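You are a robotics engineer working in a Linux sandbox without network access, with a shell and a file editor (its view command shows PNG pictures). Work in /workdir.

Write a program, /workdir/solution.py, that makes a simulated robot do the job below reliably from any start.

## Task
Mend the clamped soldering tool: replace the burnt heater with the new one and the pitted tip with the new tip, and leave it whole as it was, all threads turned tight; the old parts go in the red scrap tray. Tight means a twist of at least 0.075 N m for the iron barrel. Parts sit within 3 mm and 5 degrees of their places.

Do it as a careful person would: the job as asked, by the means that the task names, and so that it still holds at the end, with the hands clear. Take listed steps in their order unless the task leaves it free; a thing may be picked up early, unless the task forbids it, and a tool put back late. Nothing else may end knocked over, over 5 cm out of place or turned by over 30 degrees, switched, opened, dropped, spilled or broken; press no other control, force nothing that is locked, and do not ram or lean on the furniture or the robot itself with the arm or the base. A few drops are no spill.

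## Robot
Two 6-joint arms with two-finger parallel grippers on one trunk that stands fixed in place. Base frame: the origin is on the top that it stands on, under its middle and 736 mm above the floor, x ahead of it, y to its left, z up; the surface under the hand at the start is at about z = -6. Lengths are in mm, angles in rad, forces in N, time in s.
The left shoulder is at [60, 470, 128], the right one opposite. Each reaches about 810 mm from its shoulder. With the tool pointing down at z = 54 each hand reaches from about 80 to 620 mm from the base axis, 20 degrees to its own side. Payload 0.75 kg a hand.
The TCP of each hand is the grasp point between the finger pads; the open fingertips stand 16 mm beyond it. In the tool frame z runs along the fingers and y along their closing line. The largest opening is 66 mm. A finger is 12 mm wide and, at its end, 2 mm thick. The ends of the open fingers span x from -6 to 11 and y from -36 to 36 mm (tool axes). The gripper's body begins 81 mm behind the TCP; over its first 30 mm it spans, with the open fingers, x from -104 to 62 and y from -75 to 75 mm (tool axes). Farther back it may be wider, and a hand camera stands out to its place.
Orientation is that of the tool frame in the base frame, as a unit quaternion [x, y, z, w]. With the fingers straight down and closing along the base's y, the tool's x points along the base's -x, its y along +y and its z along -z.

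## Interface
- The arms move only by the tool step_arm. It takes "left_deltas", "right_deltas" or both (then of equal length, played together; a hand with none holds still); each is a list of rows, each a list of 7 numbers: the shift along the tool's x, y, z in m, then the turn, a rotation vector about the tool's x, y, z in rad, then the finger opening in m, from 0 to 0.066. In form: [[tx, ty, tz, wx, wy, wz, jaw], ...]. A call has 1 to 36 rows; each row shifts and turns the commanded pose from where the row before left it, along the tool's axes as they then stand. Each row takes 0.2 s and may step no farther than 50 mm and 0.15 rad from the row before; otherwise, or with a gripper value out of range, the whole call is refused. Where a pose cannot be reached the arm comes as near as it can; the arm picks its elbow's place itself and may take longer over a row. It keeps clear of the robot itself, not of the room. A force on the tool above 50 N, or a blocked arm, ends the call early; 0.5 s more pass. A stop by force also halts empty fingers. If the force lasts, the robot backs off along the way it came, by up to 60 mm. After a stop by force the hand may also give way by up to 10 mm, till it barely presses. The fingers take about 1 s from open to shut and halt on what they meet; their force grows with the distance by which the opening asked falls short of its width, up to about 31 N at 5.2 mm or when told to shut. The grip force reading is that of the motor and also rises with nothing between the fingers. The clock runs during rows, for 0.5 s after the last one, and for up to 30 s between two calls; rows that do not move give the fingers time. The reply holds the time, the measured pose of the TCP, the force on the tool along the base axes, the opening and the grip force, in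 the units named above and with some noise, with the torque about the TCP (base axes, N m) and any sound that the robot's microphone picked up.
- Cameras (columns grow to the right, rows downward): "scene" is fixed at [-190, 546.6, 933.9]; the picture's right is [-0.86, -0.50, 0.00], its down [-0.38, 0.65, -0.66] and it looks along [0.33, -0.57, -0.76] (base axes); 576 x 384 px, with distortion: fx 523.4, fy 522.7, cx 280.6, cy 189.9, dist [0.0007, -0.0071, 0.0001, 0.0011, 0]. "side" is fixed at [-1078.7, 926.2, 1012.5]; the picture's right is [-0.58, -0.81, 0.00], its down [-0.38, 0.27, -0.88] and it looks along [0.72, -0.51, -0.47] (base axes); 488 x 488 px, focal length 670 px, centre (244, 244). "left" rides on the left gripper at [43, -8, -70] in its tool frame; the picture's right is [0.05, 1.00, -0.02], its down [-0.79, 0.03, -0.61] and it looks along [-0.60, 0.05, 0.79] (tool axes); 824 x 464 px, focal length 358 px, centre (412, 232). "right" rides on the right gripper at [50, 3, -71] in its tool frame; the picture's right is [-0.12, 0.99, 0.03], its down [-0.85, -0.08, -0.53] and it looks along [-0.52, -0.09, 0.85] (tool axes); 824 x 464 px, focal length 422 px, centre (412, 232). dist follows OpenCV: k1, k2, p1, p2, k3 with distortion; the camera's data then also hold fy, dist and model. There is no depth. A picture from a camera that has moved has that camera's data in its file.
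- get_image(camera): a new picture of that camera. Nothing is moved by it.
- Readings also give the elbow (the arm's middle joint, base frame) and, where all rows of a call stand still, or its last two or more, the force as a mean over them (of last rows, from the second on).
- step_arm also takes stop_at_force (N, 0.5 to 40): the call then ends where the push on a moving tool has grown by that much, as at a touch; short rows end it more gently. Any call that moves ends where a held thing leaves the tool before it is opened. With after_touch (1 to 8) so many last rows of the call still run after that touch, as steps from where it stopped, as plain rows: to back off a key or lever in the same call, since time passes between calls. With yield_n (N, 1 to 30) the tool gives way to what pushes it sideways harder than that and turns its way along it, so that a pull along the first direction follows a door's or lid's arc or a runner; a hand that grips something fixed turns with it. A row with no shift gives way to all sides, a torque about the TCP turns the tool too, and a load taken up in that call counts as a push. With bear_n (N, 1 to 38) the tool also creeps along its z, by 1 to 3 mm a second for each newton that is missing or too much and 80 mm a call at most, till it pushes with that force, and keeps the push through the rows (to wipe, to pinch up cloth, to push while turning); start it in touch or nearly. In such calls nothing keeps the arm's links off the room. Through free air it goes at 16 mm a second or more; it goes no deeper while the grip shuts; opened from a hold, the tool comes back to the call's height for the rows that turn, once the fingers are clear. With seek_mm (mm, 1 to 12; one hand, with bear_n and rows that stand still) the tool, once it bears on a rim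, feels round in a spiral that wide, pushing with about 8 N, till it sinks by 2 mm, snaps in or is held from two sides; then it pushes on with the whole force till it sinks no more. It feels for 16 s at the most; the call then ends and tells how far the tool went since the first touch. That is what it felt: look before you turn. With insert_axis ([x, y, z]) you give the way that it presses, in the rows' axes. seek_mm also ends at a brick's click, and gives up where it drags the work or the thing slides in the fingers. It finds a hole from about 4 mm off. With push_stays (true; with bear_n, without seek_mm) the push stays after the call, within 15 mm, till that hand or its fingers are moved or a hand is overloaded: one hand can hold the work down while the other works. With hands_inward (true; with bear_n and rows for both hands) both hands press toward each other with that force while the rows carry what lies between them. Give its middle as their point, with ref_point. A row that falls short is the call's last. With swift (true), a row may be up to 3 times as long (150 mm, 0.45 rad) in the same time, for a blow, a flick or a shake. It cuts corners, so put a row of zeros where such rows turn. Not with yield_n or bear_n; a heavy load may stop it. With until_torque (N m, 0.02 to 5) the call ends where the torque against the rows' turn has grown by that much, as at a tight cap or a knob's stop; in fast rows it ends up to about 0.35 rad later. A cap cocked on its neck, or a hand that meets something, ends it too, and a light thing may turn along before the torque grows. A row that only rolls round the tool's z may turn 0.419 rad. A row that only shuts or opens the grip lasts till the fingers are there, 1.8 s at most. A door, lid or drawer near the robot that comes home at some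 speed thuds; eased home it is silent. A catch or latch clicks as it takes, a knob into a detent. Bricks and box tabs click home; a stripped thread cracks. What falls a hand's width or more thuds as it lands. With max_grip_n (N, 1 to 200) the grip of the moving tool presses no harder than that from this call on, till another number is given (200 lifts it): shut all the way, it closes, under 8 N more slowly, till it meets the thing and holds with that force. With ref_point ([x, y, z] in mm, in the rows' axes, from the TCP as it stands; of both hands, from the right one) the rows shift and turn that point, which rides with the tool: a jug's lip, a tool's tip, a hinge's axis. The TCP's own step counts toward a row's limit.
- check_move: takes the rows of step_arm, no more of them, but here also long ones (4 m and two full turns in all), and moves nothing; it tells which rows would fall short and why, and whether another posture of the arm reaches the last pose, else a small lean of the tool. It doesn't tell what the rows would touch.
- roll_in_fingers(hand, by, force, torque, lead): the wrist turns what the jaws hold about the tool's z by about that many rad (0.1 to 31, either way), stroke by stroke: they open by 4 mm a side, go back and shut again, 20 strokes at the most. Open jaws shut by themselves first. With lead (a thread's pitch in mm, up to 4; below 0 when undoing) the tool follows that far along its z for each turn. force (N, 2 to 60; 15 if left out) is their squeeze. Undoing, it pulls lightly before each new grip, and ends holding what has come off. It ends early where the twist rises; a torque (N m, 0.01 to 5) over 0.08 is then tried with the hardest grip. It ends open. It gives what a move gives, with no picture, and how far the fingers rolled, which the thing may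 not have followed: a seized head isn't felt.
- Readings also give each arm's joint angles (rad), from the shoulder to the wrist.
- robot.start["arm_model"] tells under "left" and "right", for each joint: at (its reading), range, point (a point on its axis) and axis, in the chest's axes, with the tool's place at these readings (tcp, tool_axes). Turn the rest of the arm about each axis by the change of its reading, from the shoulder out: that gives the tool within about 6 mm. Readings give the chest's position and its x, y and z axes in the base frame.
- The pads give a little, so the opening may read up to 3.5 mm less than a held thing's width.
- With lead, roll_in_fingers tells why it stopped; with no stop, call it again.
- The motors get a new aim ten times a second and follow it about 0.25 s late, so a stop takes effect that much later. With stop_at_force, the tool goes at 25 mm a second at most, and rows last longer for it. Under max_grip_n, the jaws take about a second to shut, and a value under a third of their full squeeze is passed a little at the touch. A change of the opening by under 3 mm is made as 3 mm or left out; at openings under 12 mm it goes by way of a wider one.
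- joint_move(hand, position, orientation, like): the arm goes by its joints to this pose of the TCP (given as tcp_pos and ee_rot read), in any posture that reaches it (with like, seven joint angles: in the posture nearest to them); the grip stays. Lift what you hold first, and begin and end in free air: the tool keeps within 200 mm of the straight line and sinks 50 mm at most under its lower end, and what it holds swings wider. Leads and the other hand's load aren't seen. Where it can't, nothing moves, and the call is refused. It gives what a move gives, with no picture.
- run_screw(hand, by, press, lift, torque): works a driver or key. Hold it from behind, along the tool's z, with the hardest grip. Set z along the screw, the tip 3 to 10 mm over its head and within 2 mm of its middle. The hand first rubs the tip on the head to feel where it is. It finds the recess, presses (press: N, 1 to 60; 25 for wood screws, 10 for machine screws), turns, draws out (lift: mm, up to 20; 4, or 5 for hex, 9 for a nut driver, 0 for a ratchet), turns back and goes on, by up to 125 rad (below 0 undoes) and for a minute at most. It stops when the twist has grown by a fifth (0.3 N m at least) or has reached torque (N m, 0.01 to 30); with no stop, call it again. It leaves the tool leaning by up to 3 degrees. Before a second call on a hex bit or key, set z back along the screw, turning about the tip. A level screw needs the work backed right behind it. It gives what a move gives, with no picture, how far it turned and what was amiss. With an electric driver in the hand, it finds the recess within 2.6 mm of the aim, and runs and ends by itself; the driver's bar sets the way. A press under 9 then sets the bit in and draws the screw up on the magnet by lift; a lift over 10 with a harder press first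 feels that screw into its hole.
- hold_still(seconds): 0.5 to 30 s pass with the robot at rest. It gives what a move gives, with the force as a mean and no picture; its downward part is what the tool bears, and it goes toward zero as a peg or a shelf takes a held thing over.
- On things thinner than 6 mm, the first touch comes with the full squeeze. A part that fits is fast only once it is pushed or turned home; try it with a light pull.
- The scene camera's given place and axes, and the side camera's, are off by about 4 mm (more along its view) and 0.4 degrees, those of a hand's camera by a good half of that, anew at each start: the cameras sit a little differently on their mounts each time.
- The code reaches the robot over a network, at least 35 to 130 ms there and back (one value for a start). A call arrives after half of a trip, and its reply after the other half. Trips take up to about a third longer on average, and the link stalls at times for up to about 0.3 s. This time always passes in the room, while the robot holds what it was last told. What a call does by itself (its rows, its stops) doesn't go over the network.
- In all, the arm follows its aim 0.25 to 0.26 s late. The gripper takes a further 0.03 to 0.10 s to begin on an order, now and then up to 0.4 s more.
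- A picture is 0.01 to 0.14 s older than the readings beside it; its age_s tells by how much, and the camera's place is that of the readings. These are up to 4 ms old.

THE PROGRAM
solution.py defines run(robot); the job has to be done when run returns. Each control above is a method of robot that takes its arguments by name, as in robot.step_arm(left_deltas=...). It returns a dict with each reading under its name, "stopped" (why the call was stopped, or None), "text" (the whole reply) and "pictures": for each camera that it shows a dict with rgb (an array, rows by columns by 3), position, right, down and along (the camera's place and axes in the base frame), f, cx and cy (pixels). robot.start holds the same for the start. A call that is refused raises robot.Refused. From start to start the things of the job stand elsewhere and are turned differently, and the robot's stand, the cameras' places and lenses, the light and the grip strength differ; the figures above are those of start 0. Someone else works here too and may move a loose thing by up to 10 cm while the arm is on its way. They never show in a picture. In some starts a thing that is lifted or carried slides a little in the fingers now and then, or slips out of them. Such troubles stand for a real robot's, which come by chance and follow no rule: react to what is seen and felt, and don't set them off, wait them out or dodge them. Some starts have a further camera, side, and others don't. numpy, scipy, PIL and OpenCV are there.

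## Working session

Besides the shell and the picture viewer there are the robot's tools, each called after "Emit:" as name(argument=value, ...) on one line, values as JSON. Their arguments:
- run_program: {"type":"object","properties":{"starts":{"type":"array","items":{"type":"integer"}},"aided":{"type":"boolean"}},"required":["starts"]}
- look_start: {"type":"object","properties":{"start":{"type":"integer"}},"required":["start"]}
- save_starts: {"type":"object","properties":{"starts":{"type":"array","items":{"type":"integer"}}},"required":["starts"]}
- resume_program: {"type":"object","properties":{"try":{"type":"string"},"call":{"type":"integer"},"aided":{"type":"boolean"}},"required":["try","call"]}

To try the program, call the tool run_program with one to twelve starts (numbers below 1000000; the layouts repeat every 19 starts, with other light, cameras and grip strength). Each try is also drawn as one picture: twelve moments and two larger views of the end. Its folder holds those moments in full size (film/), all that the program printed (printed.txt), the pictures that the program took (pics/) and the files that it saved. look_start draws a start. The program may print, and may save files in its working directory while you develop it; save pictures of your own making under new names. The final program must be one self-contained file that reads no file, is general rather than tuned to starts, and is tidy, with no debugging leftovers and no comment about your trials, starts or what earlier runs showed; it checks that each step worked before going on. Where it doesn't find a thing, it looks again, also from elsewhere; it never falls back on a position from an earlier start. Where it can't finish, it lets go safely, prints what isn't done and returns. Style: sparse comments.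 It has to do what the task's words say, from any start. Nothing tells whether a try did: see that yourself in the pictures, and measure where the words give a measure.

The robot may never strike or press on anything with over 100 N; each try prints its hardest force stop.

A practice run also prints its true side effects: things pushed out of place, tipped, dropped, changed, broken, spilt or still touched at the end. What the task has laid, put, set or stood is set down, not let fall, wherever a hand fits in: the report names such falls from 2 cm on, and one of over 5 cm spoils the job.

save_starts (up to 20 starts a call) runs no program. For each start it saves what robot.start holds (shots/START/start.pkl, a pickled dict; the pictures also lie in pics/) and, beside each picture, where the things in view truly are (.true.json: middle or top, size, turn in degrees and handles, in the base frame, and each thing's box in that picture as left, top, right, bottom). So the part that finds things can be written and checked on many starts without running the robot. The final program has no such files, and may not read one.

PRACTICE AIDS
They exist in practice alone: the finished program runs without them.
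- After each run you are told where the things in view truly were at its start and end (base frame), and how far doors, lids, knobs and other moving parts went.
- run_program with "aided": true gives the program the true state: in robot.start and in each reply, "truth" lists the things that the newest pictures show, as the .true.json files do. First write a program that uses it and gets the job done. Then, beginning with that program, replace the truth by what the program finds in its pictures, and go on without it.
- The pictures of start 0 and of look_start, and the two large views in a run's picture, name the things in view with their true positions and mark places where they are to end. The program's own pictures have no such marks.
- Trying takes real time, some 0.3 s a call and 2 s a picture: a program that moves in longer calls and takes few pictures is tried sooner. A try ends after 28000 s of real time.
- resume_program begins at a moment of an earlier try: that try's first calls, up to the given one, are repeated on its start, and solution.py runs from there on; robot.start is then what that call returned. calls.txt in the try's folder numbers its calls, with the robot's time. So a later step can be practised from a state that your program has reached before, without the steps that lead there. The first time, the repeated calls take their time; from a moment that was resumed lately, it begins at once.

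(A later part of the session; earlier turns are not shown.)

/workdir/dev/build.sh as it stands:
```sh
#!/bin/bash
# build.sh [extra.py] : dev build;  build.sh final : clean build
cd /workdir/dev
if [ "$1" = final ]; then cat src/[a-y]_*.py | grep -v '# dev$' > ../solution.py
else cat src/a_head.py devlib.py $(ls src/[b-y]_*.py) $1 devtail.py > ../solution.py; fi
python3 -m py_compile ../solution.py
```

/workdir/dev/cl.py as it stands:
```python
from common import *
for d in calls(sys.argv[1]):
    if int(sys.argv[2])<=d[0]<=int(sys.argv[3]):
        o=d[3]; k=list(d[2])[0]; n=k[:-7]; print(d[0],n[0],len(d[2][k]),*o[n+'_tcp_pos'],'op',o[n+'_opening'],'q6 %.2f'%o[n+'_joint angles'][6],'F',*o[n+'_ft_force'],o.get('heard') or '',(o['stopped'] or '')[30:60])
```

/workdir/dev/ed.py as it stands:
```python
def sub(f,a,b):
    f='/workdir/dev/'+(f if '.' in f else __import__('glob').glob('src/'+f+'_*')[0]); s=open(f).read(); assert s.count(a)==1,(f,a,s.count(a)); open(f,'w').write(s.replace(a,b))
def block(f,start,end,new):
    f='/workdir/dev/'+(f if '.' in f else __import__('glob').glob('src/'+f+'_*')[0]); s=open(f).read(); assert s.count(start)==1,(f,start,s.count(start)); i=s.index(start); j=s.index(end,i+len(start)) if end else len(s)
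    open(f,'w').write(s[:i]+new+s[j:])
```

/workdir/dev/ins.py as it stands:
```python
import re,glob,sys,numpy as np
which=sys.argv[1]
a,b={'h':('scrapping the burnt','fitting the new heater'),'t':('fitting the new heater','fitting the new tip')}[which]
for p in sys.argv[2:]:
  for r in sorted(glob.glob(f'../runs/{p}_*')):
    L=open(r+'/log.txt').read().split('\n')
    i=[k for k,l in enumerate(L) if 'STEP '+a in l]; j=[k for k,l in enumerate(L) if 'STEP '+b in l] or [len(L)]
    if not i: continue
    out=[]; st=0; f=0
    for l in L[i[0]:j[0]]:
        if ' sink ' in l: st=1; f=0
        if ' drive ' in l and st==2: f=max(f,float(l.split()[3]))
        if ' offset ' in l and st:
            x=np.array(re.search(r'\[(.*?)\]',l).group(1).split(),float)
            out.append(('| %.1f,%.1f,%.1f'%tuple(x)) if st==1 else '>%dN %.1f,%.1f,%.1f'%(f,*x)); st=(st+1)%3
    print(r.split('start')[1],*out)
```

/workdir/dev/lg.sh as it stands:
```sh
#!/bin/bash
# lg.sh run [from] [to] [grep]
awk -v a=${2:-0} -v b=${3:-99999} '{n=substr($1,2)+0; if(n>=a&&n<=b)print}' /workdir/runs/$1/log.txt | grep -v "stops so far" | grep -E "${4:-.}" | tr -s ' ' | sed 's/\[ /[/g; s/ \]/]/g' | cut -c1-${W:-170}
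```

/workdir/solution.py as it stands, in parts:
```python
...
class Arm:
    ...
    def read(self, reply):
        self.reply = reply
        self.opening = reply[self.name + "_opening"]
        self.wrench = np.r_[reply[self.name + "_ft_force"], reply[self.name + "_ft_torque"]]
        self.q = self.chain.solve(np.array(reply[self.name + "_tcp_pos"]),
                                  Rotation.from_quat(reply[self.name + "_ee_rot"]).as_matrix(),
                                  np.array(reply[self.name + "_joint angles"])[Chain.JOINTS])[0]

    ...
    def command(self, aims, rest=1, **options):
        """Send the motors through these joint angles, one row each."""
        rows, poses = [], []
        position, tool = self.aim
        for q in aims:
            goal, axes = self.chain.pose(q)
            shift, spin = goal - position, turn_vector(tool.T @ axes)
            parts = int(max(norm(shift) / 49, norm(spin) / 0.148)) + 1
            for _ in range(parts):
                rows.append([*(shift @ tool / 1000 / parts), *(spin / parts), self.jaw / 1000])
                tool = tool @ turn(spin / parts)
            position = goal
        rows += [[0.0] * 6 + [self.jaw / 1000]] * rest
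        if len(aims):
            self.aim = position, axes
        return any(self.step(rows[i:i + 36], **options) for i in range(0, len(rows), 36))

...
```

```bash
cd /workdir/dev && ls ../runs/046_start107 2>&1 | head -3; python3 st.py 046; python3 ins.py h 046; python3 ins.py t 046; for r in ../runs/046_*; do grep " twist " $r/log.txt | tr -s ' ' | awk '{n=NF; s=""; for(i=(n>11?n-7:4);i<=n;i++) s=s" "$i; print n-3, s}'; done
```

```text
ls: cannot access '../runs/046_start107': No such file or directory
046/100 248 71 75 80 72 192 | tries 1 1 | rod r0.72 l0.77 | lo17 str8 tp+0.15 scT scT f-0.1 f-0.1 gap0.1TT
046/101 232 64 58 79 66 178 | tries 1 1 | rod r0.75 l0.74 | lo15 str6 tp+0.12 scT scT f-0.2 f-0.2 gap0.0TT
046/102 231 72 67 102 83 217 | tries 2 1 | rod r0.69 l0.71 | lo11 str7 tp+0.12 scT scT f-0.1 f0.1 gap-0.1TT
046/105 214 71 83 84 83 184 | tries 1 1 | rod r0.74 l0.78 | lo11 str6 tp+0.19 scT >>? scT f0.2 f0.1 gap0.0TT
046/106 239 67 62 67 75 235 | tries 1 1 | rod r0.71 l0.74 | lo11 str8 tp+0.15 scT scT f-0.1 f0.2 >>? SLIPPED gap-0.2TT
046/108 240 72 65 116 106 181 | tries 2 2 | rod r0.82 l0.82 | lo17 str7 tp+0.16 scT scT f-0.1 f-0.5 gap-0.3TT
046/113 231 77 67 77 84 189 | tries 1 1 | rod r0.74 l0.81 | lo15 str7 tp+0.09 >>R >>R scT >>R >>R scT f-0.3 f-0.1 gap0.1TT
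046/116 247 72 79 78 81 179 | tries 1 1 | rod r0.87 l0.83 | lo10 str7 tp+0.08 scT scT f-0.2 f-0.6 gap-0.6TT
046/117 244 70 64 110 88 169 | tries 1 1 | rod r0.70 l0.76 | lo10 str8 tp+0.14 scT scT f0.1 f0.2 gap0.0TT
100 | 0.4,-0.3,7.3 >12N 0.1,-0.2,0.8
101 | 0.6,-0.2,7.1 >0N 0.2,-0.4,0.3
102 | 0.5,-1.9,8.3 >0N 1.4,-3.6,19.3 | 0.3,0.6,8.1 >12N -0.1,0.1,1.4
105 | -0.8,-0.7,8.0 >12N -0.0,-0.1,1.1
106 | 0.3,0.1,7.3 >8N -0.0,-0.1,0.8
108 | 0.6,-2.0,9.3 >0N 0.8,-2.0,20.4 | 0.4,-1.1,9.2 >28N 0.0,-0.1,0.8
113 | 0.1,0.1,6.4 >4N 0.1,-0.1,0.4
116 | 0.6,-1.1,8.5 >28N -0.1,-0.1,0.1
117 | 0.5,-0.2,7.9 >12N 0.1,0.0,0.8
100 | -0.4,0.0,62.1 >4N 0.6,-0.9,42.7
101 | 0.6,-0.3,61.9 >4N 0.4,-0.6,41.3
102 | -0.8,-1.4,62.2 >4N -0.4,-1.1,41.3
105 | 1.0,-2.0,61.7 >4N 0.4,-1.4,42.7
106 | 0.4,-1.1,62.5 >4N 0.8,-1.0,43.2
108 | 2.3,-2.5,72.5 >4N 2.1,-3.2,82.8 | 0.7,-2.0,71.1 >4N -0.2,-0.7,46.6
113 | 0.6,-0.9,60.7 >4N 1.1,-1.7,42.0
116 | 0.4,-0.7,68.8 >4N 0.1,-0.8,45.9
117 | 1.1,-2.1,65.8 >4N 1.4,-1.4,44.7
18  0.16 0.1 0.21 0.15 0.1 0.17 0.3 0.26]
16  0.09 0.09 0.04 0.07 0.15 0.23 0.4 ]
14  0.1 0.1 0.1 0.12 0.09 0.13 0.21 0.27]
19  0.12 0.09 0.08 0.09 0.09 0.1 0.22 0.46]
8  [0.11 0.08 0.08 0.12 0.11 0.1 0.36 0.38]
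14  0.07 0.04 0.03 0.06 0.09 0.12 0.26 0.45]
8  [0.04 0.07 0.09 0.05 0.08 0.12 0.36 0.45]
9  0.1 0.09 0.12 0.11 0.08 0.12 0.21 0.42]
10  0.07 0.13 0.15 0.15 0.1 0.12 0.23 0.32]
```

```bash
cd /workdir/dev && W=150 ./lg.sh 046_start105 0 9999 ">> step_arm stopped"; n=$(grep SLIPPED ../runs/046_start106/log.txt | sed 's/#\([0-9]*\).*/\1/'); W=140 ./lg.sh 046_start106 $((n-12)) $((n+50)) "seize|>>|SLIP|FOUND|find|swung|offset"; python3 cl.py 046_start106 $((n-4)) $((n+4))
```

```text
#224 317s >> step_arm stopped in row 1 (right hand): the arm was blocked; the commanded pose is now the measured one ['stopped in row 1 (right hand): 
#493 687s >> step_arm stopped in row 13 (left hand): the torque grew by the amount asked; the commanded pose is now the measured one ['stopped in row 
#393 520s seize barrel 22.4 
#394 523s >> step_arm stopped in row 6 (right hand): the held thing left the tool; the commanded pose is now the measured one ['stopped in r
#394 523s SLIPPED 
#412 548s find False barrel [0.07 0.11 0.3] [344.24 -203.24 0.48] [0.99 0.17 -0.02] [v206]
#412 548s find False barrel [0.17 0.19 0.29] [295.45 -187. 3.9] [0.2 0.98 0.] [v207]
#412 548s find False barrel [0.15 0.16 0.26] [309.39 -195.01 5.07] [0.71 0.7 -0.] [v208]
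#412 548s find True barrel [0.78 0.81 0.82] [292.56 -212.52 30.67] [0.01 0. 1.] [v209]
#412 548s find True barrel [0.78 0.81 0.83] [290.35 -213.74 31.26] [0.01 -0. 1.] [v210]
#412 548s find True barrel [0.78 0.81 0.83] [291.02 -213.02 30.85] [0. 0. 1.] [v211]
#421 580s seize barrel 22.8 
#431 592s offset [-13.17 -57.88 94.9] [0.15 0.21] [4, 4] 
#435 597s offset [2.58 0.93 94.45] [0.16 0.03] [4, 4] 
#444 607s offset [2.07 3.54 56.72] [-0.15 1.] [4, 3] 
390 r 5 291.6 -206.3 26.2 op 50.0 q6 -0.11 F 1.5 0.8 3.6  
392 r 2 293.0 -207.7 26.2 op 50.0 q6 -0.12 F -0.7 0.5 1.6  
393 r 2 293.1 -207.8 26.2 op 22.4 q6 -0.12 F -1.8 -0.7 -0.1  
394 r 12 292.3 -208.2 73.5 op 8.4 q6 -0.12 F -1.4 -1.4 -0.5   the held thing left the tool;
395 r 2 292.3 -208.2 73.5 op 8.4 q6 -0.12 F -0.1 -1.2 -0.2  
396 r 3 291.5 -209.2 69.8 op 8.4 q6 -0.12 F 0.1 0.7 3.3  
397 r 3 292.6 -207.3 67.2 op 8.4 q6 -0.13 F -5.0 -4.5 0.5  
398 r 3 292.5 -209.1 63.6 op 8.4 q6 -0.12 F 2.0 1.3 2.9  
```

```bash
cd /workdir/dev && cp -r src src_ctx6a && ./build.sh final && cd .. && wc -l solution.py && awk 'length>120{print FILENAME": "FNR": "length}' solution.py; grep -n "note(\|Spy\|\.tell\|open(\|truth\|pickle" solution.py; grep -n "#" solution.py; python3 - <<'E'
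import ast,re,collections
s=open('/workdir/solution.py').read(); t=ast.parse(s)
words=collections.Counter(re.findall(r'\w+',s))
for n in ast.walk(t):
    if isinstance(n,(ast.FunctionDef,ast.ClassDef)) and words[n.name]<2 and not n.name.startswith('__'): print('unused def',n.name)
    if isinstance(n,ast.FunctionDef):
        st={x.id for x in ast.walk(n) if isinstance(x,ast.Name) and isinstance(x.ctx,ast.Store)}|{a.arg for a in n.args.args}
        ld={x.id for x in ast.walk(n) if isinstance(x,ast.Name) and isinstance(x.ctx,ast.Load)}
        u=st-ld-{'_','self'}
        if u: print(n.name,u)
at=collections.defaultdict(set)
for n in ast.walk(t):
    if isinstance(n,ast.Attribute): at[n.attr].add(type(n.ctx).__name__)
print([a for a,c in at.items() if c=={'Store'}],[w for w,c in words.items() if w.isupper() and c==1])
print(re.findall(r'\n{4,}|[^\n]\n\n?(?:class|def) \w+',s))
E
```

```text
1774 solution.py
407:# Heights count from the handle's shoulder, with each part in its place.
551:PLAIN = 70  # mm of outline by which a thing can be told from its background
730:        self.go_by_joints(self.q)  # The commanded pose has crept by an unknown way; this sets it anew.
outline {'full'}
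command {'poses'}
[] ['INTER_CUBIC', 'BORDER_REPLICATE', 'COLOR_RGB2HSV', 'MORPH_GRADIENT', 'BORDER_CONSTANT', 'MORPH_OPEN']
[]
```

```bash
cd /workdir/dev && python3 - <<'E'
from ed import *
sub('f','''        rows, poses = [], []
        position, tool = self.aim
''','''        rows, (position, tool) = [], self.aim
''')
E
./build.sh final && md5sum ../solution.py
```

```text
781d506c9699fdcc71644032c3e11cb8  ../solution.py
```

Emit:
run_program(starts=[109,110,111,112,114,115,118,119,120,122,123,126])

```text
start 109: the program ran to its end; ended at 821 s after 616 calls; force stops 0; side effects: none; picture: runs/047_start109/film.png
truly, at the start (base frame, mm): new tip middle [64.0, 119.0, 37.0], turned 109.0 degrees; new heater middle [72.0, 163.0, 40.0], turned -124.0 degrees; iron barrel middle [99.0, -68.0, 166.0], turned -94.0 degrees; red scrap tray top [35.0, -284.0, 1.0], turned -94.0 degrees; loose mains plug middle [354.0, -448.0, 5.0], turned -60.0 degrees; unplugged cord middle [199.0, -267.0, 2.0]
truly, at the end (base frame, mm): new tip middle [99.0, -68.0, 194.0], turned 79.0 degrees; iron barrel middle [99.0, -68.0, 166.0], turned -103.0 degrees; burnt heater middle [53.0, -274.0, 5.0], turned 28.0 degrees; pitted tip middle [22.0, -285.0, 4.0], turned -176.0 degrees; red scrap tray top [35.0, -284.0, 1.0], turned -93.0 degrees; red scrap tray middle [35.0, -284.0, 8.0], turned -93.0 degrees; spares block middle [49.0, 144.0, 12.0], turned -124.0 degrees; unplugged cord middle [199.0, -267.0, 2.0]
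The iron is mended.

start 110: the program ran to its end; ended at 676 s after 511 calls; force stops 0; side effects: none; picture: runs/047_start110/film.png
truly, at the start (base frame, mm): new heater middle [114.0, 157.0, 41.0], turned -80.0 degrees; iron barrel middle [134.0, -7.0, 165.0], turned -85.0 degrees; red scrap tray top [103.0, -231.0, 3.0], turned -85.0 degrees; unplugged cord middle [228.0, -205.0, 4.0]; soldering iron leaflet middle [332.0, 199.0, 142.0], turned -87.0 degrees; loose mains plug middle [380.0, -378.0, 7.0], turned -51.0 degrees; red scrap tray middle [103.0, -231.0, 10.0], turned -85.0 degrees
truly, at the end (base frame, mm): new tip middle [134.0, -8.0, 192.0], turned -34.0 degrees; new heater middle [134.0, -8.0, 163.0], turned -75.0 degrees; iron barrel middle [134.0, -7.0, 165.0], turned 131.0 degrees; burnt heater middle [114.0, -222.0, 7.0], turned -9.0 degrees; pitted tip middle [85.0, -225.0, 6.0], turned 169.0 degrees; red scrap tray top [102.0, -233.0, 3.0], turned -85.0 degrees; red scrap tray middle [102.0, -233.0, 10.0], turned -85.0 degrees; soldering iron leaflet middle [332.0, 199.0, 142.0], turned -87.0 degrees; spares block middle [111.0, 129.0, 14.0], turned -81.0 degrees; unplugged cord middle [228.0, -205.0, 4.0]; loose mains plug middle [380.0, -378.0, 7.0], turned -51.0 degrees
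The iron is mended.

start 111: the program ran to its end; ended at 818 s after 639 calls; force stops 0; side effects: none; picture: runs/047_start111/film.png
truly, at the start (base frame, mm): new heater middle [145.0, 170.0, 43.0], turned -108.0 degrees; iron barrel middle [100.0, -14.0, 185.0], turned -96.0 degrees; red scrap tray top [26.0, -227.0, -1.0], turned -96.0 degrees; loose mains plug middle [335.0, -404.0, 3.0], turned -72.0 degrees; unplugged cord middle [185.0, -219.0, 1.0]; red scrap tray middle [26.0, -227.0, 6.0], turned -96.0 degrees
truly, at the end (base frame, mm): new tip middle [100.0, -14.0, 216.0], turned -114.0 degrees; new heater middle [100.0, -14.0, 183.0], turned -62.0 degrees; iron barrel middle [100.0, -14.0, 185.0], turned -118.0 degrees; burnt heater middle [36.0, -211.0, 4.0], turned 23.0 degrees; pitted tip middle [13.0, -221.0, 3.0], turned 9.0 degrees; red scrap tray top [26.0, -227.0, -1.0], turned -96.0 degrees; red scrap tray middle [26.0, -227.0, 6.0], turned -96.0 degrees; spares block middle [127.0, 144.0, 12.0], turned -108.0 degrees; unplugged cord middle [185.0, -219.0, 1.0]; soldering iron leaflet middle [353.0, 87.0, 125.0], turned -81.0 degrees; loose mains plug middle [335.0, -404.0, 3.0], turned -72.0 degrees
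The iron is mended.

start 112: the program ran to its end; ended at 732 s after 544 calls; force stops 0; side effects: none; picture: runs/047_start112/film.png
truly, at the start (base frame, mm): new tip middle [105.0, 122.0, 39.0], turned -105.0 degrees; new heater middle [75.0, 174.0, 41.0], turned -74.0 degrees; iron barrel middle [184.0, 57.0, 177.0], turned -89.0 degrees; red scrap tray top [138.0, -164.0, -1.0], turned -89.0 degrees; soldering iron leaflet middle [493.0, 51.0, 135.0], turned -87.0 degrees; unplugged cord middle [272.0, -145.0, 0.0]; red scrap tray middle [138.0, -164.0, 6.0], turned -89.0 degrees; spares block middle [75.0, 144.0, 11.0], turned -74.0 degrees; loose mains plug middle [434.0, -312.0, 3.0], turned -54.0 degrees
truly, at the end (base frame, mm): new tip middle [184.0, 57.0, 207.0], turned -120.0 degrees; new heater middle [184.0, 57.0, 175.0], turned -12.0 degrees; iron barrel middle [184.0, 57.0, 177.0], turned 4.0 degrees; burnt heater middle [154.0, -159.0, 4.0], turned -12.0 degrees; pitted tip middle [122.0, -163.0, 2.0], turned -14.0 degrees; red scrap tray top [138.0, -164.0, -1.0], turned -89.0 degrees; red scrap tray middle [138.0, -164.0, 6.0], turned -89.0 degrees; spares block middle [75.0, 144.0, 11.0], turned -75.0 degrees; unplugged cord middle [272.0, -145.0, 0.0]
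The iron is mended.

start 114: the program ran to its end; ended at 713 s after 544 calls; force stops 0; side effects: none; picture: runs/047_start114/film.png
truly, at the start (base frame, mm): new tip middle [68.0, 155.0, 39.0], turned -178.0 degrees; new heater middle [109.0, 210.0, 42.0], turned -128.0 degrees; iron barrel middle [164.0, -38.0, 183.0], turned -92.0 degrees; red scrap tray top [108.0, -256.0, -2.0], turned -92.0 degrees; unplugged cord middle [252.0, -246.0, -1.0]; red scrap tray middle [108.0, -256.0, 6.0], turned -92.0 degrees; soldering iron leaflet middle [441.0, 190.0, 137.0], turned -76.0 degrees; loose mains plug middle [379.0, -458.0, 2.0], turned -76.0 degrees
truly, at the end (base frame, mm): new tip middle [164.0, -37.0, 215.0], turned -165.0 degrees; new heater middle [164.0, -37.0, 181.0], turned -129.0 degrees; iron barrel middle [164.0, -38.0, 183.0], turned 111.0 degrees; burnt heater middle [133.0, -243.0, 3.0], turned -9.0 degrees; pitted tip middle [96.0, -242.0, 2.0], turned 167.0 degrees; red scrap tray top [108.0, -256.0, -2.0], turned -92.0 degrees; red scrap tray middle [108.0, -256.0, 6.0], turned -92.0 degrees; spares block middle [84.0, 193.0, 11.0], turned -127.0 degrees; unplugged cord middle [252.0, -246.0, -1.0]; soldering iron leaflet middle [441.0, 190.0, 137.0], turned -76.0 degrees
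The iron is mended.

start 115: the program ran to its end; ended at 789 s after 520 calls; force stops 0; side effects: none; picture: runs/047_start115/film.png
truly, at the start (base frame, mm): new tip middle [131.0, 229.0, 40.0], turned -114.0 degrees; new heater middle [98.0, 268.0, 43.0], turned -56.0 degrees; iron barrel middle [124.0, -12.0, 185.0], turned -88.0 degrees; red scrap tray top [83.0, -233.0, -1.0], turned -88.0 degrees; soldering iron leaflet middle [378.0, 88.0, 122.0], turned -75.0 degrees; unplugged cord middle [271.0, -189.0, 0.0]; red scrap tray middle [83.0, -233.0, 6.0], turned -88.0 degrees; spares block middle [107.0, 238.0, 12.0], turned -56.0 degrees; loose mains plug middle [408.0, -399.0, 3.0], turned -88.0 degrees
truly, at the end (base frame, mm): new tip middle [124.0, -11.0, 216.0], turned -92.0 degrees; new heater middle [124.0, -11.0, 183.0], turned -59.0 degrees; iron barrel middle [124.0, -12.0, 185.0], turned -137.0 degrees; burnt heater middle [102.0, -225.0, 4.0], turned -3.0 degrees; pitted tip middle [73.0, -231.0, 2.0], turned -7.0 degrees; red scrap tray top [84.0, -233.0, -1.0], turned -88.0 degrees; spares block middle [108.0, 238.0, 12.0], turned -57.0 degrees; red scrap tray middle [84.0, -233.0, 6.0], turned -88.0 degrees; unplugged cord middle [271.0, -189.0, 0.0]; soldering iron leaflet middle [378.0, 88.0, 122.0], turned -75.0 degrees
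The iron is mended.

start 118: the program ran to its end; ended at 696 s after 535 calls; force stops 0; side effects: none; picture: runs/047_start118/film.png
truly, at the start (base frame, mm): new tip middle [77.0, 182.0, 42.0], turned 81.0 degrees; new heater middle [59.0, 233.0, 45.0], turned -52.0 degrees; iron barrel middle [172.0, -8.0, 188.0], turned -84.0 degrees; red scrap tray top [147.0, -232.0, 0.0], turned -84.0 degrees; soldering iron leaflet middle [367.0, 150.0, 125.0], turned -72.0 degrees; unplugged cord middle [301.0, -197.0, 2.0]; red scrap tray middle [147.0, -232.0, 7.0], turned -84.0 degrees; spares block middle [71.0, 203.0, 14.0], turned -52.0 degrees; loose mains plug middle [447.0, -395.0, 5.0], turned -85.0 degrees
truly, at the end (base frame, mm): new tip middle [172.0, -8.0, 219.0], turned 81.0 degrees; new heater middle [172.0, -8.0, 185.0], turned -38.0 degrees; iron barrel middle [172.0, -8.0, 188.0], turned 175.0 degrees; burnt heater middle [161.0, -228.0, 5.0], turned -15.0 degrees; pitted tip middle [138.0, -221.0, 4.0], turned -19.0 degrees; red scrap tray top [147.0, -232.0, 0.0], turned -84.0 degrees; spares block middle [71.0, 204.0, 14.0], turned -52.0 degrees; red scrap tray middle [147.0, -232.0, 7.0], turned -84.0 degrees; soldering iron leaflet middle [367.0, 150.0, 125.0], turned -72.0 degrees; unplugged cord middle [301.0, -197.0, 2.0]
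The iron is mended.

start 119: the program ran to its end; ended at 766 s after 585 calls; force stops 0; side effects: none; picture: runs/047_start119/film.png
truly, at the start (base frame, mm): new tip middle [87.0, 174.0, 33.0], turned -120.0 degrees; new heater middle [93.0, 215.0, 36.0], turned -80.0 degrees; iron barrel middle [163.0, 8.0, 165.0], turned -84.0 degrees; red scrap tray top [136.0, -216.0, -4.0], turned -84.0 degrees; soldering iron leaflet middle [381.0, 142.0, 128.0], turned -81.0 degrees; unplugged cord middle [267.0, -185.0, -3.0]; red scrap tray middle [136.0, -216.0, 3.0], turned -84.0 degrees; spares block middle [90.0, 187.0, 8.0], turned -80.0 degrees; loose mains plug middle [431.0, -349.0, 0.0], turned -44.0 degrees
truly, at the end (base frame, mm): new tip middle [163.0, 8.0, 193.0], turned -127.0 degrees; new heater middle [163.0, 8.0, 163.0], turned -32.0 degrees; iron barrel middle [163.0, 8.0, 165.0], turned -71.0 degrees; burnt heater middle [153.0, -212.0, 1.0], turned 145.0 degrees; pitted tip middle [118.0, -208.0, -1.0], turned 161.0 degrees; red scrap tray top [136.0, -216.0, -4.0], turned -84.0 degrees; spares block middle [89.0, 188.0, 8.0], turned -80.0 degrees; red scrap tray middle [136.0, -216.0, 3.0], turned -84.0 degrees; unplugged cord middle [267.0, -185.0, -3.0]; soldering iron leaflet middle [381.0, 142.0, 128.0], turned -81.0 degrees
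The iron is mended.

start 120: the program ran to its end; ended at 738 s after 549 calls; force stops 0; side effects: none; picture: runs/047_start120/film.png
truly, at the start (base frame, mm): new tip middle [139.0, 175.0, 30.0], turned -96.0 degrees; new heater middle [128.0, 206.0, 33.0], turned -78.0 degrees; iron barrel middle [115.0, -53.0, 157.0], turned -90.0 degrees; red scrap tray top [64.0, -273.0, -6.0], turned -90.0 degrees; unplugged cord middle [221.0, -252.0, -5.0]; loose mains plug middle [371.0, -449.0, -2.0], turned -58.0 degrees; red scrap tray middle [64.0, -273.0, 1.0], turned -90.0 degrees; soldering iron leaflet middle [395.0, 19.0, 117.0], turned -83.0 degrees
truly, at the end (base frame, mm): new tip middle [116.0, -53.0, 185.0], turned -130.0 degrees; new heater middle [116.0, -53.0, 155.0], turned -83.0 degrees; iron barrel middle [115.0, -53.0, 157.0], turned -155.0 degrees; burnt heater middle [82.0, -265.0, -2.0], turned 2.0 degrees; pitted tip middle [47.0, -271.0, -3.0], turned 174.0 degrees; red scrap tray top [64.0, -273.0, -6.0], turned -90.0 degrees; red scrap tray middle [64.0, -273.0, 1.0], turned -90.0 degrees; spares block middle [127.0, 178.0, 5.0], turned -79.0 degrees; unplugged cord middle [221.0, -252.0, -5.0]; soldering iron leaflet middle [395.0, 19.0, 117.0], turned -83.0 degrees
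The iron is mended.

start 122: the program ran to its end; ended at 857 s after 609 calls; force stops 0; side effects: none; picture: runs/047_start122/film.png
truly, at the start (base frame, mm): new tip middle [251.0, 127.0, 41.0], turned 136.0 degrees; new heater middle [252.0, 191.0, 43.0], turned -110.0 degrees; iron barrel middle [184.0, 27.0, 185.0], turned -89.0 degrees; red scrap tray top [137.0, -193.0, -1.0], turned -89.0 degrees; spares block middle [233.0, 166.0, 12.0], turned -110.0 degrees; unplugged cord middle [295.0, -169.0, 0.0]; soldering iron leaflet middle [479.0, 43.0, 119.0], turned -71.0 degrees; red scrap tray middle [137.0, -193.0, 6.0], turned -89.0 degrees; loose mains plug middle [385.0, -404.0, 3.0], turned -91.0 degrees
truly, at the end (base frame, mm): new tip middle [184.0, 28.0, 217.0], turned -180.0 degrees; new heater middle [184.0, 28.0, 183.0], turned -88.0 degrees; iron barrel middle [184.0, 27.0, 185.0], turned -79.0 degrees; burnt heater middle [151.0, -191.0, 4.0], turned 143.0 degrees; pitted tip middle [121.0, -188.0, 3.0], turned 162.0 degrees; red scrap tray top [136.0, -195.0, -1.0], turned -89.0 degrees; red scrap tray middle [136.0, -195.0, 6.0], turned -89.0 degrees; spares block middle [233.0, 166.0, 12.0], turned -109.0 degrees; unplugged cord middle [295.0, -169.0, 0.0]; loose mains plug middle [385.0, -404.0, 3.0], turned -91.0 degrees
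The iron is mended.

start 123: the program ran to its end; ended at 714 s after 551 calls; force stops 0; side effects: none; picture: runs/047_start123/film.png
truly, at the start (base frame, mm): new tip middle [4.0, 135.0, 34.0], turned 149.0 degrees; new heater middle [13.0, 173.0, 36.0], turned -103.0 degrees; iron barrel middle [121.0, 41.0, 166.0], turned -94.0 degrees; red scrap tray top [56.0, -175.0, -3.0], turned -94.0 degrees; soldering iron leaflet middle [380.0, 206.0, 125.0], turned -101.0 degrees; unplugged cord middle [193.0, -170.0, -3.0]; red scrap tray middle [56.0, -175.0, 4.0], turned -94.0 degrees; loose mains plug middle [305.0, -388.0, 0.0], turned -57.0 degrees; spares block middle [-1.0, 148.0, 8.0], turned -103.0 degrees
truly, at the end (base frame, mm): new tip middle [122.0, 41.0, 194.0], turned 137.0 degrees; new heater middle [122.0, 41.0, 164.0], turned -39.0 degrees; iron barrel middle [121.0, 41.0, 166.0], turned -32.0 degrees; burnt heater middle [74.0, -169.0, 1.0], turned 148.0 degrees; pitted tip middle [39.0, -167.0, 0.0], turned -21.0 degrees; red scrap tray top [55.0, -173.0, -3.0], turned -94.0 degrees; red scrap tray middle [55.0, -173.0, 4.0], turned -94.0 degrees; spares block middle [-1.0, 147.0, 8.0], turned -103.0 degrees; unplugged cord middle [193.0, -170.0, -3.0]; soldering iron leaflet middle [380.0, 206.0, 125.0], turned -101.0 degrees; loose mains plug middle [305.0, -388.0, 0.0], turned -57.0 degrees
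The iron is mended.

start 126: the program ran to its end; ended at 701 s after 530 calls; force stops 0; side effects: none; picture: runs/047_start126/film.png
truly, at the start (base frame, mm): new tip middle [259.0, -150.0, 36.0], turned -91.0 degrees; new heater middle [270.0, -207.0, 39.0], turned 87.0 degrees; iron barrel middle [120.0, -63.0, 165.0], turned 89.0 degrees; red scrap tray top [175.0, 156.0, -1.0], turned 89.0 degrees; spares block middle [278.0, -180.0, 11.0], turned 87.0 degrees; red scrap tray middle [175.0, 156.0, 6.0], turned 89.0 degrees; unplugged cord middle [63.0, 142.0, 1.0]
truly, at the end (base frame, mm): new tip middle [120.0, -63.0, 193.0], turned -137.0 degrees; new heater middle [120.0, -63.0, 163.0], turned 61.0 degrees; iron barrel middle [120.0, -63.0, 165.0], turned -45.0 degrees; burnt heater middle [170.0, 144.0, 4.0], turned -134.0 degrees; pitted tip middle [189.0, 161.0, 3.0], turned 20.0 degrees; red scrap tray top [175.0, 156.0, -1.0], turned 89.0 degrees; unplugged cord middle [63.0, 142.0, 1.0]; red scrap tray middle [175.0, 156.0, 6.0], turned 89.0 degrees; loose mains plug middle [-68.0, 315.0, 4.0], turned 145.0 degrees; spares block middle [279.0, -181.0, 11.0], turned 88.0 degrees; soldering iron leaflet middle [-198.0, -134.0, 121.0], turned 80.0 degrees
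The iron is mended.
```

```bash
cd /workdir && md5sum solution.py && wc -l solution.py && ls -d runs/047* && ls runs/047_start109* && python3 -m py_compile solution.py && echo ok
```

```text
781d506c9699fdcc71644032c3e11cb8  solution.py
1773 solution.py
runs/047_start109
runs/047_start110
runs/047_start111
runs/047_start112
runs/047_start114
runs/047_start115
runs/047_start118
runs/047_start119
runs/047_start120
runs/047_start122
runs/047_start123
runs/047_start126
calls.txt
film
film.png
pics
printed.txt
solution.py
ok
```

View /workdir/runs/047_start109/film.png

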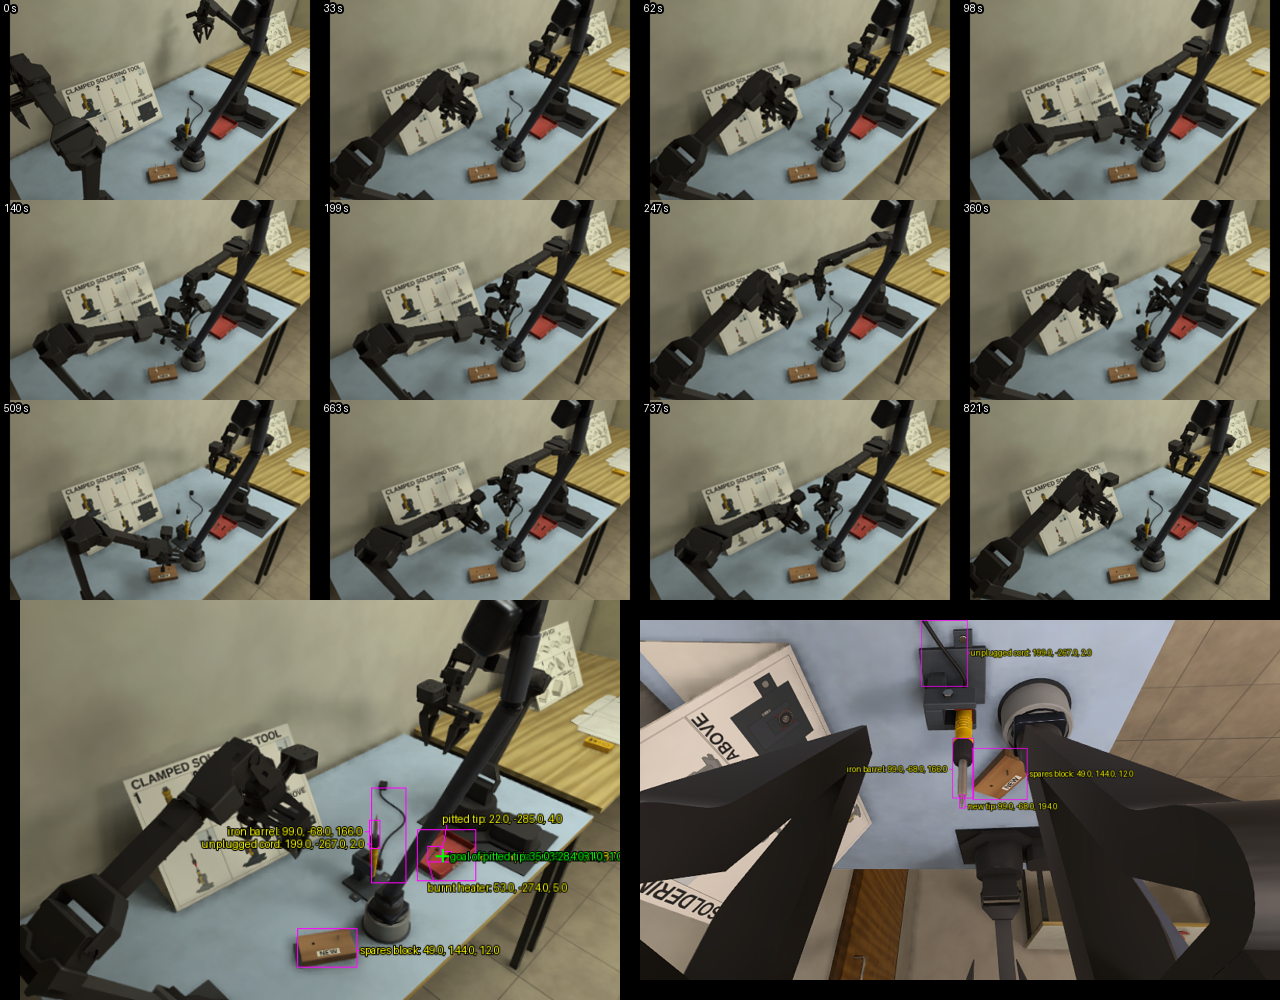

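```bash
cd /workdir && for d in runs/047_start*; do echo "== $d $(md5sum < $d/solution.py | cut -c1-8)"; tail -n 5 $d/printed.txt; done
```

```text
== runs/047_start109 781d506c
The iron is mended.
== runs/047_start110 781d506c
The iron is mended.
== runs/047_start111 781d506c
The iron is mended.
== runs/047_start112 781d506c
The iron is mended.
== runs/047_start114 781d506c
The iron is mended.
== runs/047_start115 781d506c
The iron is mended.
== runs/047_start118 781d506c
The iron is mended.
== runs/047_start119 781d506c
The iron is mended.
== runs/047_start120 781d506c
The iron is mended.
== runs/047_start122 781d506c
The iron is mended.
== runs/047_start123 781d506c
The iron is mended.
== runs/047_start126 781d506c
The iron is mended.
```

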